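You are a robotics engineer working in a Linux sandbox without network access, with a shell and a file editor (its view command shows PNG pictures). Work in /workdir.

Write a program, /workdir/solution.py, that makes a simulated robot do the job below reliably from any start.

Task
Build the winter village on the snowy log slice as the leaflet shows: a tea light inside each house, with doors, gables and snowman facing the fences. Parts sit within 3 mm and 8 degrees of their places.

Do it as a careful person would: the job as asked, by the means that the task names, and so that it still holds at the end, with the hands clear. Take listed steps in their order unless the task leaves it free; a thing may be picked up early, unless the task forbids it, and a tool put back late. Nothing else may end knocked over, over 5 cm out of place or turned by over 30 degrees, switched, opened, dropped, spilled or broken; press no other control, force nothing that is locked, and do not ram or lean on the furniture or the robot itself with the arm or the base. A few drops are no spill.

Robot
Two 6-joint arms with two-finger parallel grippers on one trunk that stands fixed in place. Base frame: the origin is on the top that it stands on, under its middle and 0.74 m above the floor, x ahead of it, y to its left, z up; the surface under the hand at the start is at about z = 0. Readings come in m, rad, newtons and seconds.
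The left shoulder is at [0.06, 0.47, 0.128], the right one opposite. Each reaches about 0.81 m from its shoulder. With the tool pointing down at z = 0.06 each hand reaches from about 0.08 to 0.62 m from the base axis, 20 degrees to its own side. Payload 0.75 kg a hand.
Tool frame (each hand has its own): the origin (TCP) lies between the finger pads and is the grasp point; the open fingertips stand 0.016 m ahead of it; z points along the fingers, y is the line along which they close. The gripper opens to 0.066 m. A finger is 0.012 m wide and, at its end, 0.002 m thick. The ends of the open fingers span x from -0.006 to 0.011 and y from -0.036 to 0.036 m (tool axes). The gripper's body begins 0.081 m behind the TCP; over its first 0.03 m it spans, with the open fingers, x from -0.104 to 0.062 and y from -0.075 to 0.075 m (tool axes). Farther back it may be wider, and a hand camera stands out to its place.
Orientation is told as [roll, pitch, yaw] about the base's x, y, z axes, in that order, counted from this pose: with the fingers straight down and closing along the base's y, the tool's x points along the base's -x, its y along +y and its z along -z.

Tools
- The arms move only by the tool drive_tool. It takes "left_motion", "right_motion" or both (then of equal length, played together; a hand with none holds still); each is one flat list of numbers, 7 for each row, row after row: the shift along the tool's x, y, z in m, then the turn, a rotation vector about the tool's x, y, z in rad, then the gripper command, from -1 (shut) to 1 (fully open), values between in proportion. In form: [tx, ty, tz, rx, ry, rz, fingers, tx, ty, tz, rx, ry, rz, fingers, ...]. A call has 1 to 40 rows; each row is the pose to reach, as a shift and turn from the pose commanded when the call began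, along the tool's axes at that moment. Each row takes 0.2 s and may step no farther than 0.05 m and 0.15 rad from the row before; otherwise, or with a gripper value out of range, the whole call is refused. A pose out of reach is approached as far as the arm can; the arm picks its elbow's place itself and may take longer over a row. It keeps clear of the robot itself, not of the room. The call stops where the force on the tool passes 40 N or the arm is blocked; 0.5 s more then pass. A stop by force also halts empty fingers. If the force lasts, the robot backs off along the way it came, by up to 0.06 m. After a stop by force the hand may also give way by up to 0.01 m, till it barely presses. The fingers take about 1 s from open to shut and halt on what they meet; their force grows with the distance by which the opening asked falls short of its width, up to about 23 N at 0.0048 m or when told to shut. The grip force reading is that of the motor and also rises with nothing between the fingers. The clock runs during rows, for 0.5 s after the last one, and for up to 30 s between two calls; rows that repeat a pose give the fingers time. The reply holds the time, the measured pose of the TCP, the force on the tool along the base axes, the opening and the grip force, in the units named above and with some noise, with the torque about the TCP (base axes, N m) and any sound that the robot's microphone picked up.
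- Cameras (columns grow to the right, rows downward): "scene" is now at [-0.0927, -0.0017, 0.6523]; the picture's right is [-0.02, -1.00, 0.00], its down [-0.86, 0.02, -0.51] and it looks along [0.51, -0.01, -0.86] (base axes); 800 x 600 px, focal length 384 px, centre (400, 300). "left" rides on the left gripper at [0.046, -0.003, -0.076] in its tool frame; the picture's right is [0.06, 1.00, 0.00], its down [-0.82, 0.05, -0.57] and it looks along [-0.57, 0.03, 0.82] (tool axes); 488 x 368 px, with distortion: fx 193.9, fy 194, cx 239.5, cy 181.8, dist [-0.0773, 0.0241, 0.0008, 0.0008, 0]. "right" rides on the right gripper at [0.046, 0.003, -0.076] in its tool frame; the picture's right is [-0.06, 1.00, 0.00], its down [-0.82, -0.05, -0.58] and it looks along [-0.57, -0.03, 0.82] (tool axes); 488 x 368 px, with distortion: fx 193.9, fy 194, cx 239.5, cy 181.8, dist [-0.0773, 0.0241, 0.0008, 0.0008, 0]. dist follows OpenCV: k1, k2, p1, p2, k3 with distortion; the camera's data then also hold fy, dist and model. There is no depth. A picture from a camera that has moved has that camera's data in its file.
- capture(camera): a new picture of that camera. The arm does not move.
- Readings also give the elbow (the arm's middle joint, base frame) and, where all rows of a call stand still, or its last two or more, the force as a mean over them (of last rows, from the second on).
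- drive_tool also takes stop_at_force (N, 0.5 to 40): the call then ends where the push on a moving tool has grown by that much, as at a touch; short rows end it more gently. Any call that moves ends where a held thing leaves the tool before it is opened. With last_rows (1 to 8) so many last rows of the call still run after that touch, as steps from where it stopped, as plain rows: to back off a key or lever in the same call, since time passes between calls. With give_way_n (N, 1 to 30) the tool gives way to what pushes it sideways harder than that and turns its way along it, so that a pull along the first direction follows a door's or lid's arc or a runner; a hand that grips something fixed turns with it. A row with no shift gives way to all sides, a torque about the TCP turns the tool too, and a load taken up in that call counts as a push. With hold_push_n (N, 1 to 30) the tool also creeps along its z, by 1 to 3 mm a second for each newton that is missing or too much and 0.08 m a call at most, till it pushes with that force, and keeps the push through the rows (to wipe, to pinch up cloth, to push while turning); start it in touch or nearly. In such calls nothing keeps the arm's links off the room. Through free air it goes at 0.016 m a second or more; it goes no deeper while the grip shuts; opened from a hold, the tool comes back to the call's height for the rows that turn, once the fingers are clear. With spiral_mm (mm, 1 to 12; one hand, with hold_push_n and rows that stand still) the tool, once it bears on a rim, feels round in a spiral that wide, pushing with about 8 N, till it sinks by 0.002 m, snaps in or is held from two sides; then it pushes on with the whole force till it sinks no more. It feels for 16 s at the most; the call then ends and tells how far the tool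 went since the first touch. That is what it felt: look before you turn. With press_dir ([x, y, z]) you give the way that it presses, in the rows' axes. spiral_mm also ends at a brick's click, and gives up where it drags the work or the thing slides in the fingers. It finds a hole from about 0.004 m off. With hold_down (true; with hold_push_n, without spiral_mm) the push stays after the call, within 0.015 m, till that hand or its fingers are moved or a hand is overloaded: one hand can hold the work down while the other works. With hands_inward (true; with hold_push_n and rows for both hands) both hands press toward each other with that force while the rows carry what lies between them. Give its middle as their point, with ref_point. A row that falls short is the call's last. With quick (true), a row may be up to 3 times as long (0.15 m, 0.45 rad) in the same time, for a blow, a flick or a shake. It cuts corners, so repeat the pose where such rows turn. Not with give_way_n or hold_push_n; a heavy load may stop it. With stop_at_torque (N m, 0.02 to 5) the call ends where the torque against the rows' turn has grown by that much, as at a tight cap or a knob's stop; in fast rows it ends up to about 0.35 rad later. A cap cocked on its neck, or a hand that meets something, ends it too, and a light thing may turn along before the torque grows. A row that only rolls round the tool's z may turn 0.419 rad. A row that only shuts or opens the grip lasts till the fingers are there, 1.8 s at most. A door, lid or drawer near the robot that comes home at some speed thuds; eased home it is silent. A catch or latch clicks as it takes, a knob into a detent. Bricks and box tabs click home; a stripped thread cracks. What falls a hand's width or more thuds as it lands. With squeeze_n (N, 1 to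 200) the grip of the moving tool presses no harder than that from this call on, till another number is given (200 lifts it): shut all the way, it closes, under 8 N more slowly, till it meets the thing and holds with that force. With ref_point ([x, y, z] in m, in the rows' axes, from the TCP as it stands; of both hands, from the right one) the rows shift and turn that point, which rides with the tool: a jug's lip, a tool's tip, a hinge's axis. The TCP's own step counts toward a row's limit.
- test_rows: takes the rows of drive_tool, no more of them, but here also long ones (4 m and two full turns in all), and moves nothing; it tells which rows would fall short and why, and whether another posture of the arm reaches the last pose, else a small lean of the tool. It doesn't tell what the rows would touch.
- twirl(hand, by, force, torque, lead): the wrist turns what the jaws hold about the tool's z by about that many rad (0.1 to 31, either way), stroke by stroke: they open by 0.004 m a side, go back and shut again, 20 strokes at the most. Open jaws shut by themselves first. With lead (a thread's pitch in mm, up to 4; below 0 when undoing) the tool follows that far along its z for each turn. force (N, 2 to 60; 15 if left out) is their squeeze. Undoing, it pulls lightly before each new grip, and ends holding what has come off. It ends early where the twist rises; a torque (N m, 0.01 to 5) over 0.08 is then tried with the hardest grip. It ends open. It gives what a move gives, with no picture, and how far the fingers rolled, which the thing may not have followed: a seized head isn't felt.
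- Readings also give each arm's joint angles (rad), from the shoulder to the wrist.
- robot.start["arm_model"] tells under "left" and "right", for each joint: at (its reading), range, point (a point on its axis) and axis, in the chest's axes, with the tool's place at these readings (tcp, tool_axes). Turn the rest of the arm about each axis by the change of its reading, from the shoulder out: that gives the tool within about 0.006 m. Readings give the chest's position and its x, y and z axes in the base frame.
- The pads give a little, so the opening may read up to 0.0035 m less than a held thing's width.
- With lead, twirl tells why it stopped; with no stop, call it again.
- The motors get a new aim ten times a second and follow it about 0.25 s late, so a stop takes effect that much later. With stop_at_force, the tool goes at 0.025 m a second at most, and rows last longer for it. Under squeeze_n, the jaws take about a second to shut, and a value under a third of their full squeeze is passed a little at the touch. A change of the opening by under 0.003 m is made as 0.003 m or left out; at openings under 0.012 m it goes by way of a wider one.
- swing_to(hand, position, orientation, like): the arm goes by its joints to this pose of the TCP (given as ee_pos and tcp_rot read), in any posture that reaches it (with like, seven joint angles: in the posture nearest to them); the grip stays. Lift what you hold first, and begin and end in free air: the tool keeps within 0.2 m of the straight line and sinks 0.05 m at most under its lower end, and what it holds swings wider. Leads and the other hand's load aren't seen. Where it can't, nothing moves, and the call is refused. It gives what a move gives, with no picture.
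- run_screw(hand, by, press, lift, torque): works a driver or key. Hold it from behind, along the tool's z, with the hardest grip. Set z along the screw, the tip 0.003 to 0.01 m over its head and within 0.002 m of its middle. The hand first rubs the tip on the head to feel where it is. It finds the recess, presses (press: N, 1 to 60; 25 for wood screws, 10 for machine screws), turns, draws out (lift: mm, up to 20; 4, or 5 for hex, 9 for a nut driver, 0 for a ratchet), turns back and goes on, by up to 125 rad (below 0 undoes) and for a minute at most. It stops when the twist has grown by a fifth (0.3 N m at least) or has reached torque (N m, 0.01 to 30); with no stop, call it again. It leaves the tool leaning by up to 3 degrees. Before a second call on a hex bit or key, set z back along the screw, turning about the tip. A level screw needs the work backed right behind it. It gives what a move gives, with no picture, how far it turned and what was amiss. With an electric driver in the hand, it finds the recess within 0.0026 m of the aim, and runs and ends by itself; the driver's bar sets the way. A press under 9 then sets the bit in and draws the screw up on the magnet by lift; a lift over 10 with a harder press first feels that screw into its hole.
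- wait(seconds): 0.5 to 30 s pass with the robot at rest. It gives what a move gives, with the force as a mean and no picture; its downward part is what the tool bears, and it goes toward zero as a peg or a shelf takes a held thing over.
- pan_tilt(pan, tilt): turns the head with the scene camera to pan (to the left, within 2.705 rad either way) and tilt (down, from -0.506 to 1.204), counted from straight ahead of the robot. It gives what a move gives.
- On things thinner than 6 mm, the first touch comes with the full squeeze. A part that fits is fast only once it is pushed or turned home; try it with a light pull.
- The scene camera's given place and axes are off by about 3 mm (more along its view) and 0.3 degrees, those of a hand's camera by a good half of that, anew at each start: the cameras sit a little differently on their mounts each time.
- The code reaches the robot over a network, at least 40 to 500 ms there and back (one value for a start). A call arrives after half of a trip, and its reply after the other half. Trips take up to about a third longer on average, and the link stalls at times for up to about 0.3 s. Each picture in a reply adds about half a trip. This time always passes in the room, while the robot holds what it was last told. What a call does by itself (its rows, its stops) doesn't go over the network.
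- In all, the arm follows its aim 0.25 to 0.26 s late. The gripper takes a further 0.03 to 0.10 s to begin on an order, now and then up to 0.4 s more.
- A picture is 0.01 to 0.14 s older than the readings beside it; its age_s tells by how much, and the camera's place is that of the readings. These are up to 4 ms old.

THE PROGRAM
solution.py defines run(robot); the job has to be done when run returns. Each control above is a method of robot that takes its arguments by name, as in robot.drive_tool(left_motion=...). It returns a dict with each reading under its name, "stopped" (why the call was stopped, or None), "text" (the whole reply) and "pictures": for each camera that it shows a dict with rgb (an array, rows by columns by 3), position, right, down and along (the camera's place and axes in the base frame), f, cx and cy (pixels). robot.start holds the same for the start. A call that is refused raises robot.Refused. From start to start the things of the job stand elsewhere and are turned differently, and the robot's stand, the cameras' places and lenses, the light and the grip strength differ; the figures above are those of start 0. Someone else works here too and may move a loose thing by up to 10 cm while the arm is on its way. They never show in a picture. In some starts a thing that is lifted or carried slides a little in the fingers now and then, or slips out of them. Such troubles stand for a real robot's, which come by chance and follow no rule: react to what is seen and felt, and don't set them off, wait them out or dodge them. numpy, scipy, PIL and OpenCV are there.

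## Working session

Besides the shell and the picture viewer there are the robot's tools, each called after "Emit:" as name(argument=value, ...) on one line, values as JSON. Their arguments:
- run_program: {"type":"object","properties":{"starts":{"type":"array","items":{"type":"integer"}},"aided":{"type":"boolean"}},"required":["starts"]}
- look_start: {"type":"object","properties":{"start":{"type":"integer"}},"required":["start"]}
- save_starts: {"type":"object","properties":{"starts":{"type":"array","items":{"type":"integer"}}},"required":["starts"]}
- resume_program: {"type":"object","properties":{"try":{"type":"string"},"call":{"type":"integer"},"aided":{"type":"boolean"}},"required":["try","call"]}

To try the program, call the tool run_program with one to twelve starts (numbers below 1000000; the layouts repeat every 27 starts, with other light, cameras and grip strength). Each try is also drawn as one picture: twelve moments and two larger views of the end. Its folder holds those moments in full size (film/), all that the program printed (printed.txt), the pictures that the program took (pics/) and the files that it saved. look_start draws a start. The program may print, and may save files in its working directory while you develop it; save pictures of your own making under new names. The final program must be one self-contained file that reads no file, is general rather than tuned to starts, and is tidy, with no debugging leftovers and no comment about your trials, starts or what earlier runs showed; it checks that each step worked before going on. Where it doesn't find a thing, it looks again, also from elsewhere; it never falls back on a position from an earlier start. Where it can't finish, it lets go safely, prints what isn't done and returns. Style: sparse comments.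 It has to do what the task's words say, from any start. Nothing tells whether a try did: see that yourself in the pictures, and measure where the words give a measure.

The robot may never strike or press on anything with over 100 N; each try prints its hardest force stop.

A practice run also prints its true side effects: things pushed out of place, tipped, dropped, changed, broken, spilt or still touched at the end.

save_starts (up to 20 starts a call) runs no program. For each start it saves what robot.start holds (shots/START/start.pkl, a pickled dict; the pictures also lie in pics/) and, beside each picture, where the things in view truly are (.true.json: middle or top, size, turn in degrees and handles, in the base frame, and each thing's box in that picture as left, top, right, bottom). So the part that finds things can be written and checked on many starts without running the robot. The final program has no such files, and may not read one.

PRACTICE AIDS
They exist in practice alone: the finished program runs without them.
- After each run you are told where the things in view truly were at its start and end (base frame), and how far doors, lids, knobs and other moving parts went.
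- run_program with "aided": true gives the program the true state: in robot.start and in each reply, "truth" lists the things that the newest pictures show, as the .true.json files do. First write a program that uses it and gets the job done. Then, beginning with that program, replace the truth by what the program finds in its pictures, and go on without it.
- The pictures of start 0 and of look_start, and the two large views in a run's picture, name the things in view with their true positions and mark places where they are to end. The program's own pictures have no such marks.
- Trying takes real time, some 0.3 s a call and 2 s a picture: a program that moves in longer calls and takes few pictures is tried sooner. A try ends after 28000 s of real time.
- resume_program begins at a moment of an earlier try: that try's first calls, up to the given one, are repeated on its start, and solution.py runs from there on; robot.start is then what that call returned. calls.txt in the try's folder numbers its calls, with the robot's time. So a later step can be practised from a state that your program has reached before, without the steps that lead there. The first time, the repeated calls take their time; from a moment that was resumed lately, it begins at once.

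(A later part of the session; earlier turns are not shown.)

```bash
cd /workdir; cat src/d_arm.py src/e_space.py
```

```text
# ---------------------------------------------------------------- arms

UPPER_ARM, ELBOW_BEND, FOREARM, WRIST = np.hypot(300, 59.55), np.arctan2(59.55, 300), 300, 199.7
LOWEST = np.array([-3.054, -1.815, .035, -3.054, .25, -3.054]) + .06
HIGHEST = np.array([3.054, 1.2217, 3.107, 3.054, 2.199, 3.054]) - .06
POINTING_DOWN = np.diag([-1., 1, -1])
JITTER = np.array([1.4, 1.8, 3.5, 2.2, 3.2, 2.5]) / 1000
SHAKE = np.sin(np.arange(1, 12)[:, None] * np.pi / [3, 3, 3, 3, 3, 2] + [0, 0, 0, 0, 1.57, 0]) * [3, 0, 0, 8, 12, 11] / 1000
SHOULDER, WRIST_PITCH = np.eye(6)[[1, 4]]
CALIBRATION_SPREAD = np.r_[np.array([1.2, .8, .8, 3, 1.5, 4]) * DEG, spread(2, 2, 2, .2, .2, .2), 5, 5, 2]


class Setback(Exception):
    """A step did not go as planned; the job looks again and goes on from what it finds."""


def wrap(a):
    return (a + np.pi) % (2 * np.pi) - np.pi


def forward(shoulder, q):
    q = np.moveaxis(q, -1, 0)
    waist = shift(shoulder) @ turn(Z, q[0])
    elbow = waist @ turn(Y, q[1] + ELBOW_BEND) @ shift(UPPER_ARM * Z) @ turn(Y, q[2] - ELBOW_BEND)
    return elbow @ shift(FOREARM * Z) @ turn(Z, q[3]) @ turn(Y, q[4]) @ turn(Z, q[5]) @ shift(WRIST * Z)


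def inverse(shoulder, T):
    """Joint angles, elbow up; NaN beyond reach."""
    x, y, z = np.moveaxis(point(T, -WRIST * Z) - shoulder, -1, 0)
    c = (x * x + y * y + z * z - UPPER_ARM ** 2 - FOREARM ** 2) / (2 * UPPER_ARM * FOREARM)
    bend = np.arccos(np.clip(c, -1, 1))
    waist = np.arctan2(y, x)
    lean = np.arctan2(np.hypot(x, y), z) - np.arctan2(FOREARM * np.sin(bend), UPPER_ARM + FOREARM * np.cos(bend))
    M = inv(turn(Z, waist) @ turn(Y, lean + bend)) @ T
    q = np.stack([waist, lean - ELBOW_BEND, bend + ELBOW_BEND, np.arctan2(M[..., 1, 2], M[..., 0, 2]), tilt_of(M),
                  np.arctan2(M[..., 2, 1], -M[..., 2, 0])], -1)
    return np.where((abs(c) < .96)[..., None], q, np.nan)


def leeway(q):
    """How far the joints are from their limits, and the hand's back from the forearm."""
    wrist = np.interp(abs(q[..., 5]), (2.4, 2.8), (2.07, 1.8)) - q[..., 4]
    return np.minimum(np.minimum(q - LOWEST, HIGHEST - q).min(-1), wrist)


def sag(q):
    """How far gravity moves each joint from its aim."""
    return np.array([0, .02 * np.sin(q[1] + ELBOW_BEND) + .007 * np.sin(q[1] + q[2] + q[4]), 0, 0, 0, 0])


def friction(q):
    """How far each joint's aim has to lead it before it moves."""
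    load = np.sin(q[1] + ELBOW_BEND) + .7 * np.sin(q[1] + q[2]) + .3 * np.sin(q[1] + q[2] + q[4])
    return np.array([2.3, 8 + 8.5 * max(load, 0), 5.5, 3, 4.5, 3]) / 1000


def camera_pose(picture):
    u, _, v = np.linalg.svd(np.array([picture['right'], picture['down'], picture['along']]).T)
    return pose(u @ v, np.array(picture['position']) * 1000)


class Arm:
    def __init__(self, robot, name):
        self.robot, self.name, self.side = robot, name, 1 if name == 'left' else -1
        self.shoulder = np.array([60, 470 * self.side, 128.1])
        self.errors, self.sightings = np.zeros(len(CALIBRATION_SPREAD)), []
        self.opening, self.held, self.tint, self.awkward = OPEN, None, None, []
        self.read(robot.start)
        self.mount = inv(forward(self.shoulder, self.q)) @ camera_pose(robot.start['pictures'][name])
        self.aim = self.q - sag(self.q)

    def read(self, reply):
        R = Rotation.from_euler('xyz', reply[self.name + '_tcp_rot']).as_matrix() @ POINTING_DOWN
        exact = inverse(self.shoulder, pose(R, np.array(reply[self.name + '_ee_pos']) * 1000))
        q = np.delete(reply[self.name + '_joint angles'], 2) * [-self.side, 1, 1, -self.side, 1, -self.side]
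        self.q = exact if abs(exact - q).max() < .005 else q
        self.width, self.push = reply[self.name + '_grip_width'] * 1000, reply[self.name + '_wrist_force'][2]

    def tool(self, q=None, errors=None):
        """Where the tool truly is at these joint readings."""
        errors = self.errors if errors is None else errors
        return forward(self.shoulder + errors[12:15], (self.q if q is None else q) + errors[:6])

    def camera(self, q=None, errors=None):
        errors = self.errors if errors is None else errors
        return self.tool(q, errors) @ self.mount @ from_twist(errors[6:12])

    def joints(self, T):
        q = wrap(inverse(self.shoulder + self.errors[12:15], T) - self.errors[:6])
        return np.where(leeway(q)[..., None] > 0, q, np.nan)

    def calibrate(self, T, seen):
        """Adds a sighting of the camera's true pose and fits the errors of the joints and the mount anew."""
        doubt = np.linalg.inv(seen / 4 + np.diag(spread(99, 99, 99, 30, 30, 30) ** -2)) + np.diag(spread(.7, .7, .7, .2, .2, .2) ** 2)
        self.sightings.append((self.q, inv(T), np.linalg.inv(np.linalg.cholesky(doubt))))
        q, back, weight = (np.array(a) for a in zip(*self.sightings))

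        def misfit(errors):
            off = back @ self.camera(q, errors)
            off = np.c_[off[:, :3, 3], Rotation.from_matrix(off[:, :3, :3]).as_rotvec()]
            return np.r_[(weight @ off[..., None]).ravel(), errors / CALIBRATION_SPREAD]

        fit = least_squares(misfit, self.errors, loss='soft_l1', f_scale=1.5, x_scale=CALIBRATION_SPREAD)
        self.errors = fit.x
        note('cal', self.name, fit.x[:6] / DEG, fit.x[6:9], fit.x[12:], 'res', fit.fun[-21:-15])

    def slack(self):
        """How far each joint's aim pulls ahead of it."""
        return self.aim + sag(self.q) - self.q

    def send(self, aims, touching=False, **options):
        """Plays joint aims as rows of the tool. In free air, what the joints then read corrects the reckoned aim."""
        before, trail = self.q, np.r_[[self.aim], aims]
        for first in range(0, len(aims), 40):
            part = aims[first:first + 40]
            steps = inv(forward(self.shoulder, self.aim)) @ forward(self.shoulder, part)
            rows = np.c_[steps[:, :3, 3] / 1000, Rotation.from_matrix(steps[:, :3, :3]).as_rotvec(),
                         np.full(len(part), 2 * self.opening / OPEN - 1)]
            try:
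                reply = self.robot.drive_tool(**{self.name + '_motion': rows.ravel().tolist()}, **options)
            except self.robot.Refused as refusal:
                raise Setback(str(refusal)) from None
            self.read(reply)
            self.aim = part[-1]
            if reply['stopped'] or 'out of reach' in reply['text']:
                self.aim = self.q
                raise Setback(reply['stopped'] or 'a pose is out of reach')
        if not touching:
            if norm(reply[self.name + '_wrist_force']) > 18:
                raise Setback('the hand has met something')
            limit, way = friction(self.q), np.sign(trail[-1] - trail[-3:][0])
            miss = np.where(way * (self.q - before) > .002, way * limit, np.clip(self.slack(), -limit, limit)) - self.slack()
            chance = JITTER * (2 if abs(self.q - before).max() < .2 else .5)
            self.aim = self.aim + miss - .6 * np.clip(miss, -chance, chance)

    def follow(self, way, step=40, rest=1, **options):
        """Moves through joint readings, leading each joint by its friction."""
        if not np.isfinite(way).all():
            raise Setback('a pose is out of reach')
        aims, before, lead = [self.aim], self.q, np.clip(self.slack(), -friction(self.q), friction(self.q))
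        for q in way:
            turned = np.where(abs(q - before) > .0006, np.sign(q - before) * friction(q), lead)
            if abs(turned - lead).max() > .015:
                aims.append(before + .8 * turned - sag(before))
            before, lead = q, turned
            for count in range(1, 200):
                stretch = np.linspace(aims[-1], q + lead - sag(q), count + 1)
                T = forward(self.shoulder, stretch)
                hops = inv(T[:-1]) @ T[1:]
                if norm(hops[:, :3, 3]).max() < step and Rotation.from_matrix(hops[:, :3, :3]).magnitude().max() < .14:
                    break
            aims += list(stretch[1:])
        self.send(np.array(aims[1:] + aims[-1:] * rest), **options)

    def glide(self, T, step=12, **options):
        """Moves the tool straight to a pose."""
        start = self.tool()
        change = twist(inv(start) @ T)
        way = self.joints(start @ from_twist(np.linspace(0, 1, 2 + int(norm(change[:3]) / 30))[1:, None] * change))
        if not abs(way - self.q).max() < 1:
            raise Setback('a pose is out of reach')
        self.follow(way, step, **options)

    def jacobian(self, at):
        T = self.tool(self.q + np.r_[np.zeros((1, 6)), 1e-5 * np.eye(6)])
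        return offset(T[0], T[1:], at).T / 1e-5

    def settle(self, goal, at, tolerance, tries=5, hovering=False):
        """Brings a point of the tool to where the goal has it, with those joints that spoil least by their jitter.
        When hovering, the shoulder is left to close the gap later. Returns the error that is left."""
        for tried in range(tries + 1):
            J, error = self.jacobian(at) / tolerance[:, None], offset(self.tool(), goal, at) / tolerance
            options = []
            for used in itertools.product((False, True), repeat=6):
                used, change = np.array(used), np.zeros(6)
                free = used | (np.arange(6) == 1) & hovering
                change[free] = np.linalg.lstsq(J[:, free], error, rcond=None)[0]
                left = error - J @ change
                options.append((left @ left + ((J * JITTER * used) ** 2).sum() + .05 * used.sum(), change * used, left))
            left, change = options[0][2], min(options, key=lambda o: o[0])[1]
            note('settle', left * tolerance / spread(1, 1, 1, 1, 1, 1), change * 1000, self.slack() * 1000)
            if max(norm(left[:2]), abs(left[2:]).max()) < 1 or not change.any() or tried == tries:
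                return left * tolerance
            self.follow([self.q + change], 12, rest=0)

    def lower(self, foot, height, depth, force, shakes=()):
        """Lowers a point of the tool to a height and on till it bears with this force, shaking it where it bears early.
        The shoulder alone closes the gap; farther down the wrist keeps the way straight."""
        J = self.jacobian(foot)[:3]
        drop, sink = SHOULDER / -J[2, 1], np.linalg.lstsq(J * (SHOULDER + WRIST_PITCH), -Z, rcond=None)[0]
        reached = height - point(self.tool(), foot)[2]
        rim = self.aim - self.slack() + friction(self.q) * SHOULDER - reached * drop
        lead = np.sign(sink) * friction(self.q) * WRIST_PITCH
        step = np.clip(force * (J[2, 1] / 500) ** 2, 1.5, 4)
        asked, stuck, shakes = max(reached, 0) + .5, False, list(shakes)
        for _ in range(18):
            asked += 0 if stuck else step
            aim = rim + (asked * sink + lead if reached > 2.5 else asked * drop)
            rows = aim + shakes.pop(0) * SHAKE if stuck else np.linspace(self.aim, aim, 2 + int(max(asked - reached, 0) / 5))[1:]
            self.send(np.r_[rows, [aim]], touching=True)
            before, reached = reached, height - point(self.tool(), foot)[2]
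            stuck = self.push > force * (1 if reached - before < step / 2 else 1.6) or asked - reached > 3 + 2 * step
            note('lower', len(rows), asked, reached, self.push, stuck, point(self.tool(), foot)[:2])
            if reached > depth + 1.5 or stuck and (reached > max(depth - 2, 4.5) or not shakes):
                break
        self.send((self.aim - self.slack())[None], touching=True)

    def grip(self, opening, **options):
        self.opening = min(opening, OPEN)
        self.send(self.aim[None], touching=True, **options)

    def pointing_down(self, x, y, z):
        return self.joints(shift([x, y * self.side, z]) @ pose(POINTING_DOWN))

    def looking(self, target, distance, heading, pitch):
        """The tool's pose from which the camera sees the target just beyond the fingertips."""
        T = turn(Z, heading) @ turn(Y, -pitch) @ pose(POINTING_DOWN)
        return shift(target) @ T @ shift(-self.mount[:3, 3] - np.multiply.outer(distance, unit(Z - .25 * X)))


# ---------------------------------------------------------------- free space

class Relief:
    """The height of whatever stands at each place, also widened by several margins."""
    CELL, CORNER, SHAPE, MARGINS = 1.5, np.array([-90, -720]), (560, 960), (0, 1.5, 3, 4.5, 7.5, 12)

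    def __init__(self, heights):
        self.heights = heights

    @classmethod
    def of_room(cls, board, village):
        cells = level(np.indices(cls.SHAPE).reshape(2, -1).T * cls.CELL + cls.CORNER, 0)
        x, y, _ = apply(inv(board), cells).T

        def within(xs, ys):
            return (x > xs[0]) & (x < xs[1]) & (y > ys[0]) & (y < ys[1])

        base = np.hypot(cells[:, 0] - 60, abs(cells[:, 1]) - 470)
        layers = [within(BOARD_X, BOARD_Y) * BOARD_HEIGHT, *[within(*r) * RACK_HEIGHT for r in RACKS],
                  (norm((apply(inv(village), cells)[:, :2] - [2, 0]) / SLICE_SIZE) < 1) * (BOARD_HEIGHT + SLICE_HEIGHT),
                  (abs(y) < 170) * np.clip((x - 170) * 2.25, 0, 285), within((170, 350), (-211, 211)) * 4,
                  ((x > 340) | (y > 640) | (norm(cells) < 55)) * 900, np.interp(base, (58, 60, 109, 110), (220, 95, 95, 0))]
        return cls(np.max(layers, 0).reshape(cls.SHAPE).astype(np.float32))

    def index(self, P):
        ij = np.clip((P[..., :2] - self.CORNER) / self.CELL + .5, 0, np.subtract(self.SHAPE, 1)).astype(np.int32)
        return ij[..., 0] * self.SHAPE[1] + ij[..., 1]

    def height(self, P):
        return self.heights.ravel()[self.index(P)]

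    def including(self, bodies):
        heights = self.heights.copy()
        for mesh, T in bodies:
            P = apply(T, mesh.skin)
            np.maximum.at(heights.ravel(), self.index(P), P[:, 2])
        return Relief(cv2.morphologyEx(heights, cv2.MORPH_CLOSE, np.ones((3, 3))))

    def flooded(self):
        """As if a tall part might stand anywhere."""
        return Relief(np.maximum(self.heights, 110))

    def shrunk(self):
        return Relief(cv2.erode(self.heights, np.ones((2, 2))) - 2.5)

    @cached_property
    def widened(self):
        sizes = [2 * round(m / self.CELL) + 1 for m in self.MARGINS]
        return [cv2.dilate(self.heights, cv2.getStructuringElement(cv2.MORPH_ELLIPSE, (k, k))).ravel() for k in sizes]

    def clearance(self, P, above):
        """For each set of points the widest margin by which all stay clear, or -1."""
        at, z = self.index(P), P[..., 2] - above
        margin = np.max([np.where((z > h[at]).all(-1), m, -1) for m, h in zip(self.MARGINS, self.widened)], 0)
        return np.clip(gap_to_overhangs(P) - above / 2, -1, margin)

    def room(self, arm, q, opening, above=1.5):
        """How clear the hand stays in each posture; -1 where it touches anything or the arm itself."""
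        room = np.full(len(q), -1.)
        ok = np.flatnonzero(leeway(q) > -.05)
        if len(ok):
            q = q[ok]
            T = arm.tool(q)
            hand, wrist = apply(T, HAND_POINTS), point(T, -WRIST * Z)
            elbow = arm.shoulder + point(turn(Z, q[:, 0]) @ turn(Y, q[:, 1] + ELBOW_BEND), UPPER_ARM * Z)
            apart = distance_to(hand[:, HAND_POINTS[:, 2] > -150], arm.shoulder[None], elbow) > 50
            fingers = apply(T, both(FINGER_POINTS, np.broadcast_to(opening, len(room))[ok]))
            forearm = np.linspace(elbow, wrist, 8, axis=1)
            clear = np.minimum(self.clearance(fingers, above), self.clearance(hand, above + 6) - 3)
            room[ok] = np.where(apart & (self.clearance(forearm, 55) > 10), np.maximum(clear, -1), -1)
        return room

    def passable(self, arm, q, need=7):
        """Whether the hand and what it holds stay that clear in each posture."""
        ok = self.room(arm, q, max(arm.width, arm.opening), 1 + need) >= need
        if arm.held is not None and need and ok.any():
            ok[ok] = self.clearance(apply(arm.tool(q[ok]) @ arm.held.in_hand, arm.held.mesh.corners), 10) >= need
        return ok


def gap_to_overhangs(P):
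    gap, far = np.full(P.shape[:-1], 99.), P[..., 0] > 460
    for T, half in OVERHANGS:
        gap[far] = np.minimum(gap[far], norm(np.maximum(abs(apply(inv(BOARD_POSE @ T), P[far])) - half, 0)))
    return gap.min(-1)


def distance_to(P, a, b):
    """The least distance of each set of points from its segment."""
    P, d = P - a[:, None], (b - a)[:, None]
    return norm(P - d * np.clip((P * d).sum(-1) / (d * d).sum(-1), 0, 1)[..., None]).min(1)


def raised(arm, q, height):
    T = arm.tool(q)
    up = arm.joints(shift(height * Z) @ T)
    if abs(up - q).max() < .9:
        return up
    return q - SHOULDER * height / max(norm(T[:2, 3] - arm.shoulder[:2]), 300)


def route(arm, goal, relief):
    """Postures that lead to the goal: up, across and down, else by random detours."""
    def clear(a, b, need=7, grace=0, among=relief):
        return among.passable(arm, np.linspace(a, b, 4 + int(abs(b - a) @ [50, 50, 40, 20, 20, 8]))[grace:], need).all()

    if not np.isfinite(goal).all():
        raise Setback('a pose is out of reach')
    starts, ends = ([[q, raised(arm, q, height)] for height in (0, 20, 45, 75, 110, 150)] for q in (arm.q, goal))
    starts = [way for way in starts if clear(*way, 0, 2)] or starts[:3]
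    ends = [way for way in ends if clear(*way, 0)]
    for among in (relief.flooded(), relief):
        for up, down in sorted(np.ndindex(len(starts), len(ends)), key=sum):
            if clear(starts[up][1], ends[down][1], among=among):
                return starts[up][1:] + ends[down][::-1]
    trees, home = (starts[-2:], ends[-2:]), arm.pointing_down(330, 300, 230)
    for attempt in range(400 if ends else 0):
        mine, other = trees[attempt % 2], trees[1 - attempt % 2]
        way = mine[RANDOM.integers(len(mine))]
        q = way[-1] + RANDOM.random() * RANDOM.uniform(.3, 1, 6) * (home - way[-1]) + RANDOM.normal(0, .08, 6)
        if clear(q, q) and clear(way[-1], q, 1 if len(way) == 2 else 7, attempt // 100):
            mine.append(way + [q])
            nearest = min(other, key=lambda way: norm(way[-1] - q) + (len(way) == 2))
            if clear(q, nearest[-1]):
                start, end = (nearest, mine[-1]) if attempt % 2 else (mine[-1], nearest)
                return start[1:] + end[::-1]
    raise Setback('no free way for the hand')
```

```bash
cd /workdir; cat src/f_grasp.py src/g_scene.py
```

```text
# ---------------------------------------------------------------- grasps

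# Into how many equal positions a full turn divides, the squeeze in N, and the tool's best lean and its latitude in degrees.
HANDLING = {'light': (24, 12, 0, 22), 'house': (1, 14, 0, 22), 'roof': (2, 14, 0, 22), 'tower': (4, 14, 0, 22),
            'spire': (4, 14, 0, 22), 'fir': (24, 6, 37, 14), 'lamp': (24, 12, 30, 14), 'snowman': (1, 12, 12, 22),
            'fence': (2, 14, 0, 22)}

# Height of the pads, width, first heading and step between headings of the jaws, greatest lean, and a cost.
GRIPS = {
    'light': [(19.5, 35, 0, 15, 45, 0), (10, 35, 0, 15, 120, 3)], 'house': [(34, 48, 0, 90, 45, 0), (25, 48, 0, 90, 180, 1)],
    'roof': [(15, 51, 90, 180, 180, 0), (10, 58.6, 0, 180, 180, 6)], 'tower': [(66, 26, 0, 90, 60, 0), (45, 26, 0, 90, 180, 1)],
    'spire': [(8.5, 29, 0, 90, 120, 0)], 'green fir': [(28, 35, 0, 15, 120, 0)], 'teal fir': [(27, 28, 0, 15, 120, 0)],
    'lamp': [(62, 16, 0, 15, 120, 0)], 'snowman': [(23.5, 25.4, 0, 15, 120, 0), (46, 18.6, 0, 15, 45, 1.5)],
    'fence': [(24, 4, 90, 180, 180, 0), (20, 56, 0, 180, 120, 6)],
}

# How far from upright a part rests on its side, where that is not a right angle.
LYING = {'fir': 104, 'snowman': 97, 'spire': 107}
APPROACH = 45


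class Part:
    def __init__(self, kind, T):
        self.kind, self.family, self.mesh, self.T = kind, kind.split()[-1], MESHES[kind], T
        self.symmetry, self.squeeze, self.lean, self.latitude = HANDLING[self.family]
        self.views, self.oriented, self.doubts = [], self.symmetry > 1, 0
        self.in_hand = self.as_taken = self.width = None

    @property
    def body(self):
        return self.mesh, self.T

    @property
    def centre(self):
        return point(self.T, self.mesh.centre)

    @property
    def upright(self):
        return self.T[2, 2] > .9995

    def grasps(self):
        """The tool's poses in the part's frame, the widths held and their costs. What lies may be taken by the very tips."""
        found = [(turn(Z, heading * DEG) @ shift(height * Z) @ turn(Y, -lean * DEG) @ pose(POINTING_DOWN) @ shift(-PAD - short * Z),
                  width, cost + .8 * short)
                 for height, width, first, step, limit, cost in GRIPS.get(self.kind) or GRIPS[self.family]
                 for heading in range(first, 360, step) for lean in np.arange(-limit, limit + 1, 7.5)
                 for short in ((0, 5) if self.T[2, 2] < .5 else (0,))]
        return (np.array(a) for a in zip(*found))

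    def blindness(self, grasps):
        """A cost for grasps in which the hand's camera sees the foot, or the snowman's nose, less well."""
        off = abs(np.arctan2(-grasps[:, 2, 0], -grasps[:, 2, 2]) / DEG - self.lean)
        return (off / self.latitude) ** 2 / (1 + off / 50) + 1.5 * (self.family == 'snowman') * (1 + grasps[:, 0, 0])


def differ(A, B, part):
    """Whether two poses of a part are too far apart for one plan."""
    change = offset(np.eye(4), inv(A) @ B, part.mesh.centre)
    return norm(change[:3]) > 8 or norm(change[3:5 + (part.symmetry < 24 and part.family != 'snowman')]) > 9 * DEG


def backed(T, distance):
    """The tool's pose drawn back as steeply as its fingers allow."""
    across = T[..., :3, 1]
    return shift(distance * unit(Z - across * across[..., 2:])) @ T


def posture_cost(arm, T):
    """How awkward each of the tool's poses is, with the way to it, and the joints for it."""
    cost, q = np.full(len(T), np.inf), np.full((len(T), 6), np.nan)
    ok = np.flatnonzero((T[:, 2, 2] < -.45) & (abs(T[:, 2, 1]) < .65))
    if len(ok):
        q[ok], back = arm.joints(T[ok]), arm.joints(backed(T[ok], APPROACH))
        near = np.minimum(leeway(q[ok]), leeway(back) + .05)
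        bent = np.minimum(q[ok, 2], back[:, 2]) - ELBOW_BEND
        cost[ok] = (3 * (1 + T[ok, 2, 2]) + 2 * T[ok, 2, 1] ** 2 + 4 * np.exp(-near / .08) + 12 * np.exp(-(bent - .28) / .1)
                    + 3 * np.exp(-(q[ok, 4] - .25) / .2) + .05 * q[ok, 5] ** 2)
        cost[ok] += sum(2.5 * np.exp(-(norm(q[ok] - failed) / .4) ** 2) for failed in arm.awkward)
        cost[ok[~(abs(back - q[ok]).max(1) < .7)]] = np.inf
        far = np.flatnonzero((cost < np.inf) & (T[:, 0, 3] > 440))
        cost[far[gap_to_overhangs(apply(backed(T[far], APPROACH), HAND_POINTS)) < 9]] = np.inf
    return cost, q


def openings(arm, q, widths, relief, spares):
    """A cost for how tight each posture is, and the best opening for it."""
    costs = []
    for spare in spares:
        spare = np.minimum(spare, OPEN - widths)
        room = relief.room(arm, q, widths + spare, .5)
        costs.append((np.where(room < 0, np.inf, 5 / (1 + abs(room)) + 12 / spare), widths + spare))
    costs = np.array(costs)
    return costs[costs[:, 0].argmin(0), :, np.arange(len(q))].T


class Plan:
    """The cheapest way for one of the arms to take a part, or to keep its hold, and bring it to one of the targets."""

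    def __init__(self, arms, part, targets, extra, relief, limit, final=False):
        self.cost, self.part, self.arm, self.final = limit, part, None, final
        care = 1 if final else .2
        if part.in_hand is not None:
            arm, grasp = next(arm for arm in arms if arm.held is part), inv(part.in_hand)[None]
            width = np.array([min(arm.width + 1, OPEN - 2)])
            self.deliver(arm, grasp, width, width, care * part.blindness(grasp), targets, extra, relief.shrunk())
            return
        grasps, widths, own = part.grasps()
        tips = apply(part.T @ grasps, both(FINGER_TIP, widths + 8))
        own = own + care * part.blindness(grasps) + 6 * np.exp(-np.maximum(tips[..., 2] - relief.height(tips), 0).min(1) / 2)
        for arm in arms:
            cost, q = posture_cost(arm, part.T @ grasps)
            ok = np.flatnonzero(cost + own < self.cost)
            tight, opening = openings(arm, q[ok], widths[ok], relief, (8, 12, 22))
            cost = (cost + own)[ok] + tight
            ok, cost, opening = (a[cost < self.cost] for a in (ok, cost, opening))
            self.deliver(arm, grasps[ok], widths[ok], opening, cost, targets, extra, relief)

    def deliver(self, arm, grasps, widths, opening, cost, targets, extra, relief):
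        there, q = posture_cost(arm, (targets[:, None] @ grasps).reshape(-1, 4, 4))
        total = (there.reshape(len(targets), len(grasps)) + cost + extra[:, None]).ravel()
        order = np.argsort(total)[:4000]
        for batch in np.array_split(order, 1 + len(order) // 150):
            if not len(batch) or total[batch[0]] + 1.2 >= self.cost:
                break
            tight, release = openings(arm, q[batch], widths[batch % len(grasps)], relief, (6, 9, 14))
            i = (total[batch] + tight).argmin()
            if total[batch[i]] + tight[i] < self.cost:
                target, n = divmod(batch[i], len(grasps))
                self.cost, self.arm, self.target = total[batch[i]] + tight[i], arm, targets[target]
                self.grasp, self.width, self.opening, self.release = grasps[n], widths[n], opening[n], release[i]


def free_spots(relief, clutter, radius, count):
    """Level, empty places, well apart and within easy reach, and a cost for each."""
    heights = relief.heights
    steps = cv2.morphologyEx(heights, cv2.MORPH_GRADIENT, np.ones((3, 3))) > 1
    space = cv2.distanceTransform(np.uint8(~steps & (heights <= BOARD_HEIGHT)), cv2.DIST_L2, 5).ravel() * relief.CELL
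    taken = cv2.distanceTransform(np.uint8(heights <= RACK_HEIGHT), cv2.DIST_L2, 5).ravel() * relief.CELL
    spots = level(np.mgrid[100:560:10, -480:481:10].reshape(2, -1).T, 0)
    spots[:, 2], at = relief.height(spots), relief.index(spots)
    reach = np.hypot(spots[:, 0] - 60, abs(spots[:, 1]) - 470)
    cost = np.where(space[at] > radius + 6, ((reach - 340) / 110) ** 2 + 6 * np.exp(-(taken[at] - radius) / 25), np.inf)
    cost += .1 * cKDTree(clutter[:, :2]).query_ball_point(spots[:, :2], radius + 25, return_length=True)
    kept, open_ = [], cost < np.inf
    while len(kept) < count and open_.any():
        kept.append(np.where(open_, cost, np.inf).argmin())
        open_ &= norm(spots - spots[kept[-1]]) > 85
    return spots[kept], cost[kept]


def prospects(arms, part, poses):
    """How awkward it would be to take a part from each of these poses so that it can then be stood up."""
    grasps, _, own = part.grasps()
    own = (own + .2 * part.blindness(grasps))[grasps[:, 2, 2] < -.55]
    tools = (poses[:, None] @ grasps[grasps[:, 2, 2] < -.55]).reshape(-1, 4, 4)
    return np.min([posture_cost(arm, tools)[0].reshape(len(poses), -1) + own for arm in arms], (0, 2), initial=20)


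def resting_poses(arms, part, relief, clutter):
    """Where and how a part can be set down to be taken anew, and the cost that is then still to come."""
    attitudes = [np.eye(4)] * (part.family not in ('lamp', 'fence'))
    if part.T[2, 2] < .5 or not attitudes:
        sides = {24: [0], 2: [0, 2]}.get(part.symmetry, range(4))
        attitudes += [turn(Y, LYING.get(part.family, 90) * DEG) @ turn(Z, k * np.pi / 2) for k in sides]
    poses, costs = [], []
    for attitude in attitudes:
        corners, standing = apply(attitude, part.mesh.corners), attitude[2, 2] > .5
        middle = point(attitude, part.mesh.centre) * [1, 1, 0] + corners[:, 2].min() * Z
        spots, cost = free_spots(relief, clutter, norm((corners - middle)[:, :2]).max(), 8 if standing else 4)
        poses.append((shift(spots)[:, None] @ turn(Z, np.arange(18) * 20 * DEG) @ shift(-middle) @ attitude).reshape(-1, 4, 4))
        costs.append(np.repeat(cost, 18) + (6 if standing else 17 + prospects(arms, part, poses[-1])))
    return np.concatenate(poses), np.concatenate(costs)


# ---------------------------------------------------------------- what is known of the table

BOARD_POINTS = level(np.mgrid[-160:145:10, -390:395:10].reshape(2, -1).T, BOARD_HEIGHT)
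BOARD_POINTS = apply(BOARD_POSE, BOARD_POINTS[norm(BOARD_POINTS[:, :2] / (SLICE_SIZE + 20)) > 1])
FURNITURE = [(mesh, BOARD_POSE) for mesh in (BOARD_MESH, LEAFLET, TABLE_MESH)]
CLOSE, SIGHTING = (4, 2.5, 1.3, .8), spread(1.5, 1.5, .7, .2, .2, .5)

# The leaflet's steps: the part, its recess, the step that it stands on, and the heights of the rim and of its seat.
STEPS = (
    *[('tea light', colour, None, -6, -10) for colour in ('red', 'white', 'blue')],
    *[(colour + ' house', colour, None, 0, -6) for colour in ('red', 'white', 'blue')],
    *[(colour + ' roof', colour, 3 + i, 46, 39.8) for i, colour in enumerate(('red', 'white', 'blue'))],
    ('tower', 'tower', None, 0, -10), ('spire', 'tower', 9, 90.5, 83),
    ('green fir', 'back', None, 0, -10), ('green fir', 'left', None, 0, -10), ('teal fir', 'right', None, 0, -10),
    ('lamp', 'lamp', None, 0, -10), ('snowman', 'snowman', None, 0, -10),
    ('fence', 'left slot', None, 0, -10), ('fence', 'right slot', None, 0, -10),
)


def levelled(T):
    return shift([*T[:2, 3], BOARD_HEIGHT + SLICE_HEIGHT]) @ turn(Z, yaw_of(T))


class Scene:
    """The poses of the slice and of the parts, and which steps are built."""

    def __init__(self):
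        self.village = BOARD_POSE @ shift([-2, 0, BOARD_HEIGHT + SLICE_HEIGHT])
        self.ground = Relief.of_room(BOARD_POSE, self.village)
        self.parts, self.built, self.clutter = [], {}, np.zeros((0, 3))

    def slice(self):
        return [(HOLES, self.village), (SLICE, self.village)]

    def loose(self):
        return [p for p in self.parts if p not in self.built.values()]

    def bodies(self, *without):
        return [p.body for p in self.parts if p not in without] + [(SLICE, self.village), FURNITURE[0]]

    def relief(self, without=None):
        return self.ground.including([p.body for p in self.parts if p is not without and p.in_hand is None])

    def seat(self, index):
        """The pose in which a step's part is to end, and how far below the rim that is."""
        _, recess, under, rim, seat = STEPS[index]
        base = self.village @ shift([*RECESSES[recess][0], 0]) if under is None else self.built[under].T
        return base @ shift(seat * Z), rim - seat

    def seats(self, index, part):
        return self.seat(index)[0] @ turn(Z, np.arange(part.symmetry) * 2 * np.pi / part.symmetry)

    def forget(self, part):
        self.parts.remove(part)
        self.built = {i: p for i, p in self.built.items() if p is not part}
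        self.built = {i: p for i, p in self.built.items() if STEPS[i][2] is None or STEPS[i][2] in self.built}

    def move_village(self, T):
        for part in self.built.values():
            part.T = rigid(T @ inv(self.village) @ part.T)
        self.village = rigid(T)

    def fit_village(self, views, sigma, widths=CLOSE):
        """Fits the slice and what is built on it to the views. Returns the share of edges that they confirm."""
        def joined():
            return self.slice() + [p.body for p in self.built.values()]

        self.move_village(levelled(self.village))
        others = [p.body for p in self.loose()]
        self.move_village(refine(joined(), views, sigma, self.village, others, widths)[0] @ self.village)
        return np.divide(*agreement(joined(), views, others))

    def find_village(self, views):
        """Looks for the slice where it was, and else all around."""
        before, sigma = levelled(self.village), spread(4, 4, .05, .02, .02, 3)
        tried = [(self.fit_village(views, sigma), self.village)]
        if tried[0][0] < .5:
            best = climb(lambda v: evidence(SLICE, before @ from_twist(v), views), spread(60, 60, 0, 0, 0, 20), 8)
            for change in RANDOM.standard_normal((12, 6)) * spread(3, 3, 0, 0, 0, 5):
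                self.move_village(before @ from_twist(best + change))
                tried.append((self.fit_village(views, 2 * sigma, (7, *CLOSE)), self.village))
        share, T = max(tried, key=lambda t: t[0])
        note('find village', share, T)
        self.move_village(T if share > .35 else before)
        if share <= .35:
            raise Setback('the log slice is not to be seen')
        self.ground = Relief.of_room(BOARD_POSE, self.village)

    def register(self, view):
        """Corrects a view's pose by the slice."""
        M = refine(self.slice(), [view], SIGHTING, self.village, [p.body for p in self.parts], CLOSE)[0]
        view.T = inv(M) @ view.T

    def refit(self, part, views, sigma, widths=CLOSE, start=None):
        """A part's pose as the views have it near the known one, the share of edges confirmed, and their length."""
        others, T = self.bodies(part), part.T if start is None else start
        T = refine([(part.mesh, T)], views, sigma, None, others, widths)[0] @ T
        if part.family == 'snowman' and part.oriented:
            T = refine([(part.mesh, T)], views, spread(.2, .2, .1, .1, .1, 8), T, others, CLOSE[1:])[0] @ T
        found, due = agreement([(part.mesh, T)], views, others)
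        return T, found / due, due

    def seated(self, index, part, views):
        """Whether the views show the part in this step's seat. Its pose is corrected either way."""
        free, share, _ = self.refit(part, views, spread(1, 1, 3, 2.5, 2.5, 3))
        seat = part.T = max(self.seats(index, part), key=lambda T: np.trace(inv(T) @ free))
        snug, snug_share, _ = self.refit(part, views, spread(.3, .3, .2, .3, .3, 1), CLOSE[1:])
        part.T = free if share > snug_share + .08 else snug
        off = offset(seat, part.T, part.mesh.centre)
        note('SEATED', part.kind, offset(seat, free, part.mesh.centre) / spread(1, 1, 1, 1, 1, 1), share, offset(seat, snug, part.mesh.centre) / spread(1, 1, 1, 1, 1, 1), snug_share, views[-1], [part.body], self.bodies(part))
        return max(share, snug_share) > .28 and norm(off[:3]) < 2.7 and norm(off[3:5 + (part.symmetry < 24)]) < 4.5 * DEG

    def update(self, views):
        """Keeps the parts that the views still show in their places, and searches for the others."""
        self.find_village(views)
        for part in [p for p in self.parts if p.in_hand is None]:
            T, share, due = self.refit(part, views, spread(1, 1, .3, .3, .3, 2), (2, 1.3, .8))
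            note('keep', part.kind, share, due)
            if due > 20 and share < .25:
                self.forget(part)
            elif part in self.loose():
                part.T = T
        for index, part in list(self.built.items()):
            uppermost = not any(STEPS[i][1] == STEPS[index][1] for i in self.built if i > index)
            if uppermost and part.doubts < 2 and not self.seated(index, part, views):
                part.doubts += 1
                del self.built[index]
        for view in views:
            for body in self.slice()[:1] + self.bodies():
                view.explain(*body)
            table, leaflet = (view.cover(apply(BOARD_POSE, mesh.quads)) for mesh in (TABLE_MESH, LEAFLET))
            view.known[(~table | leaflet | view.cover(ARM_BASES.quads)).ravel()] = 255
        missing = Counter(step[0] for step in STEPS) - Counter(p.kind for p in self.parts)
        for kind, T in find(missing.elements(), views, self.bodies(), self.ground):
            self.parts.append(Part(kind, T))
            note('found', kind, T)
        self.clutter = occupied(views, table_spots(self.ground, 6))
        note('clutter', len(self.clutter))
        for part in self.parts:
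            part.views = [v for v in views if v.shows(part.centre[None])[0]]
```

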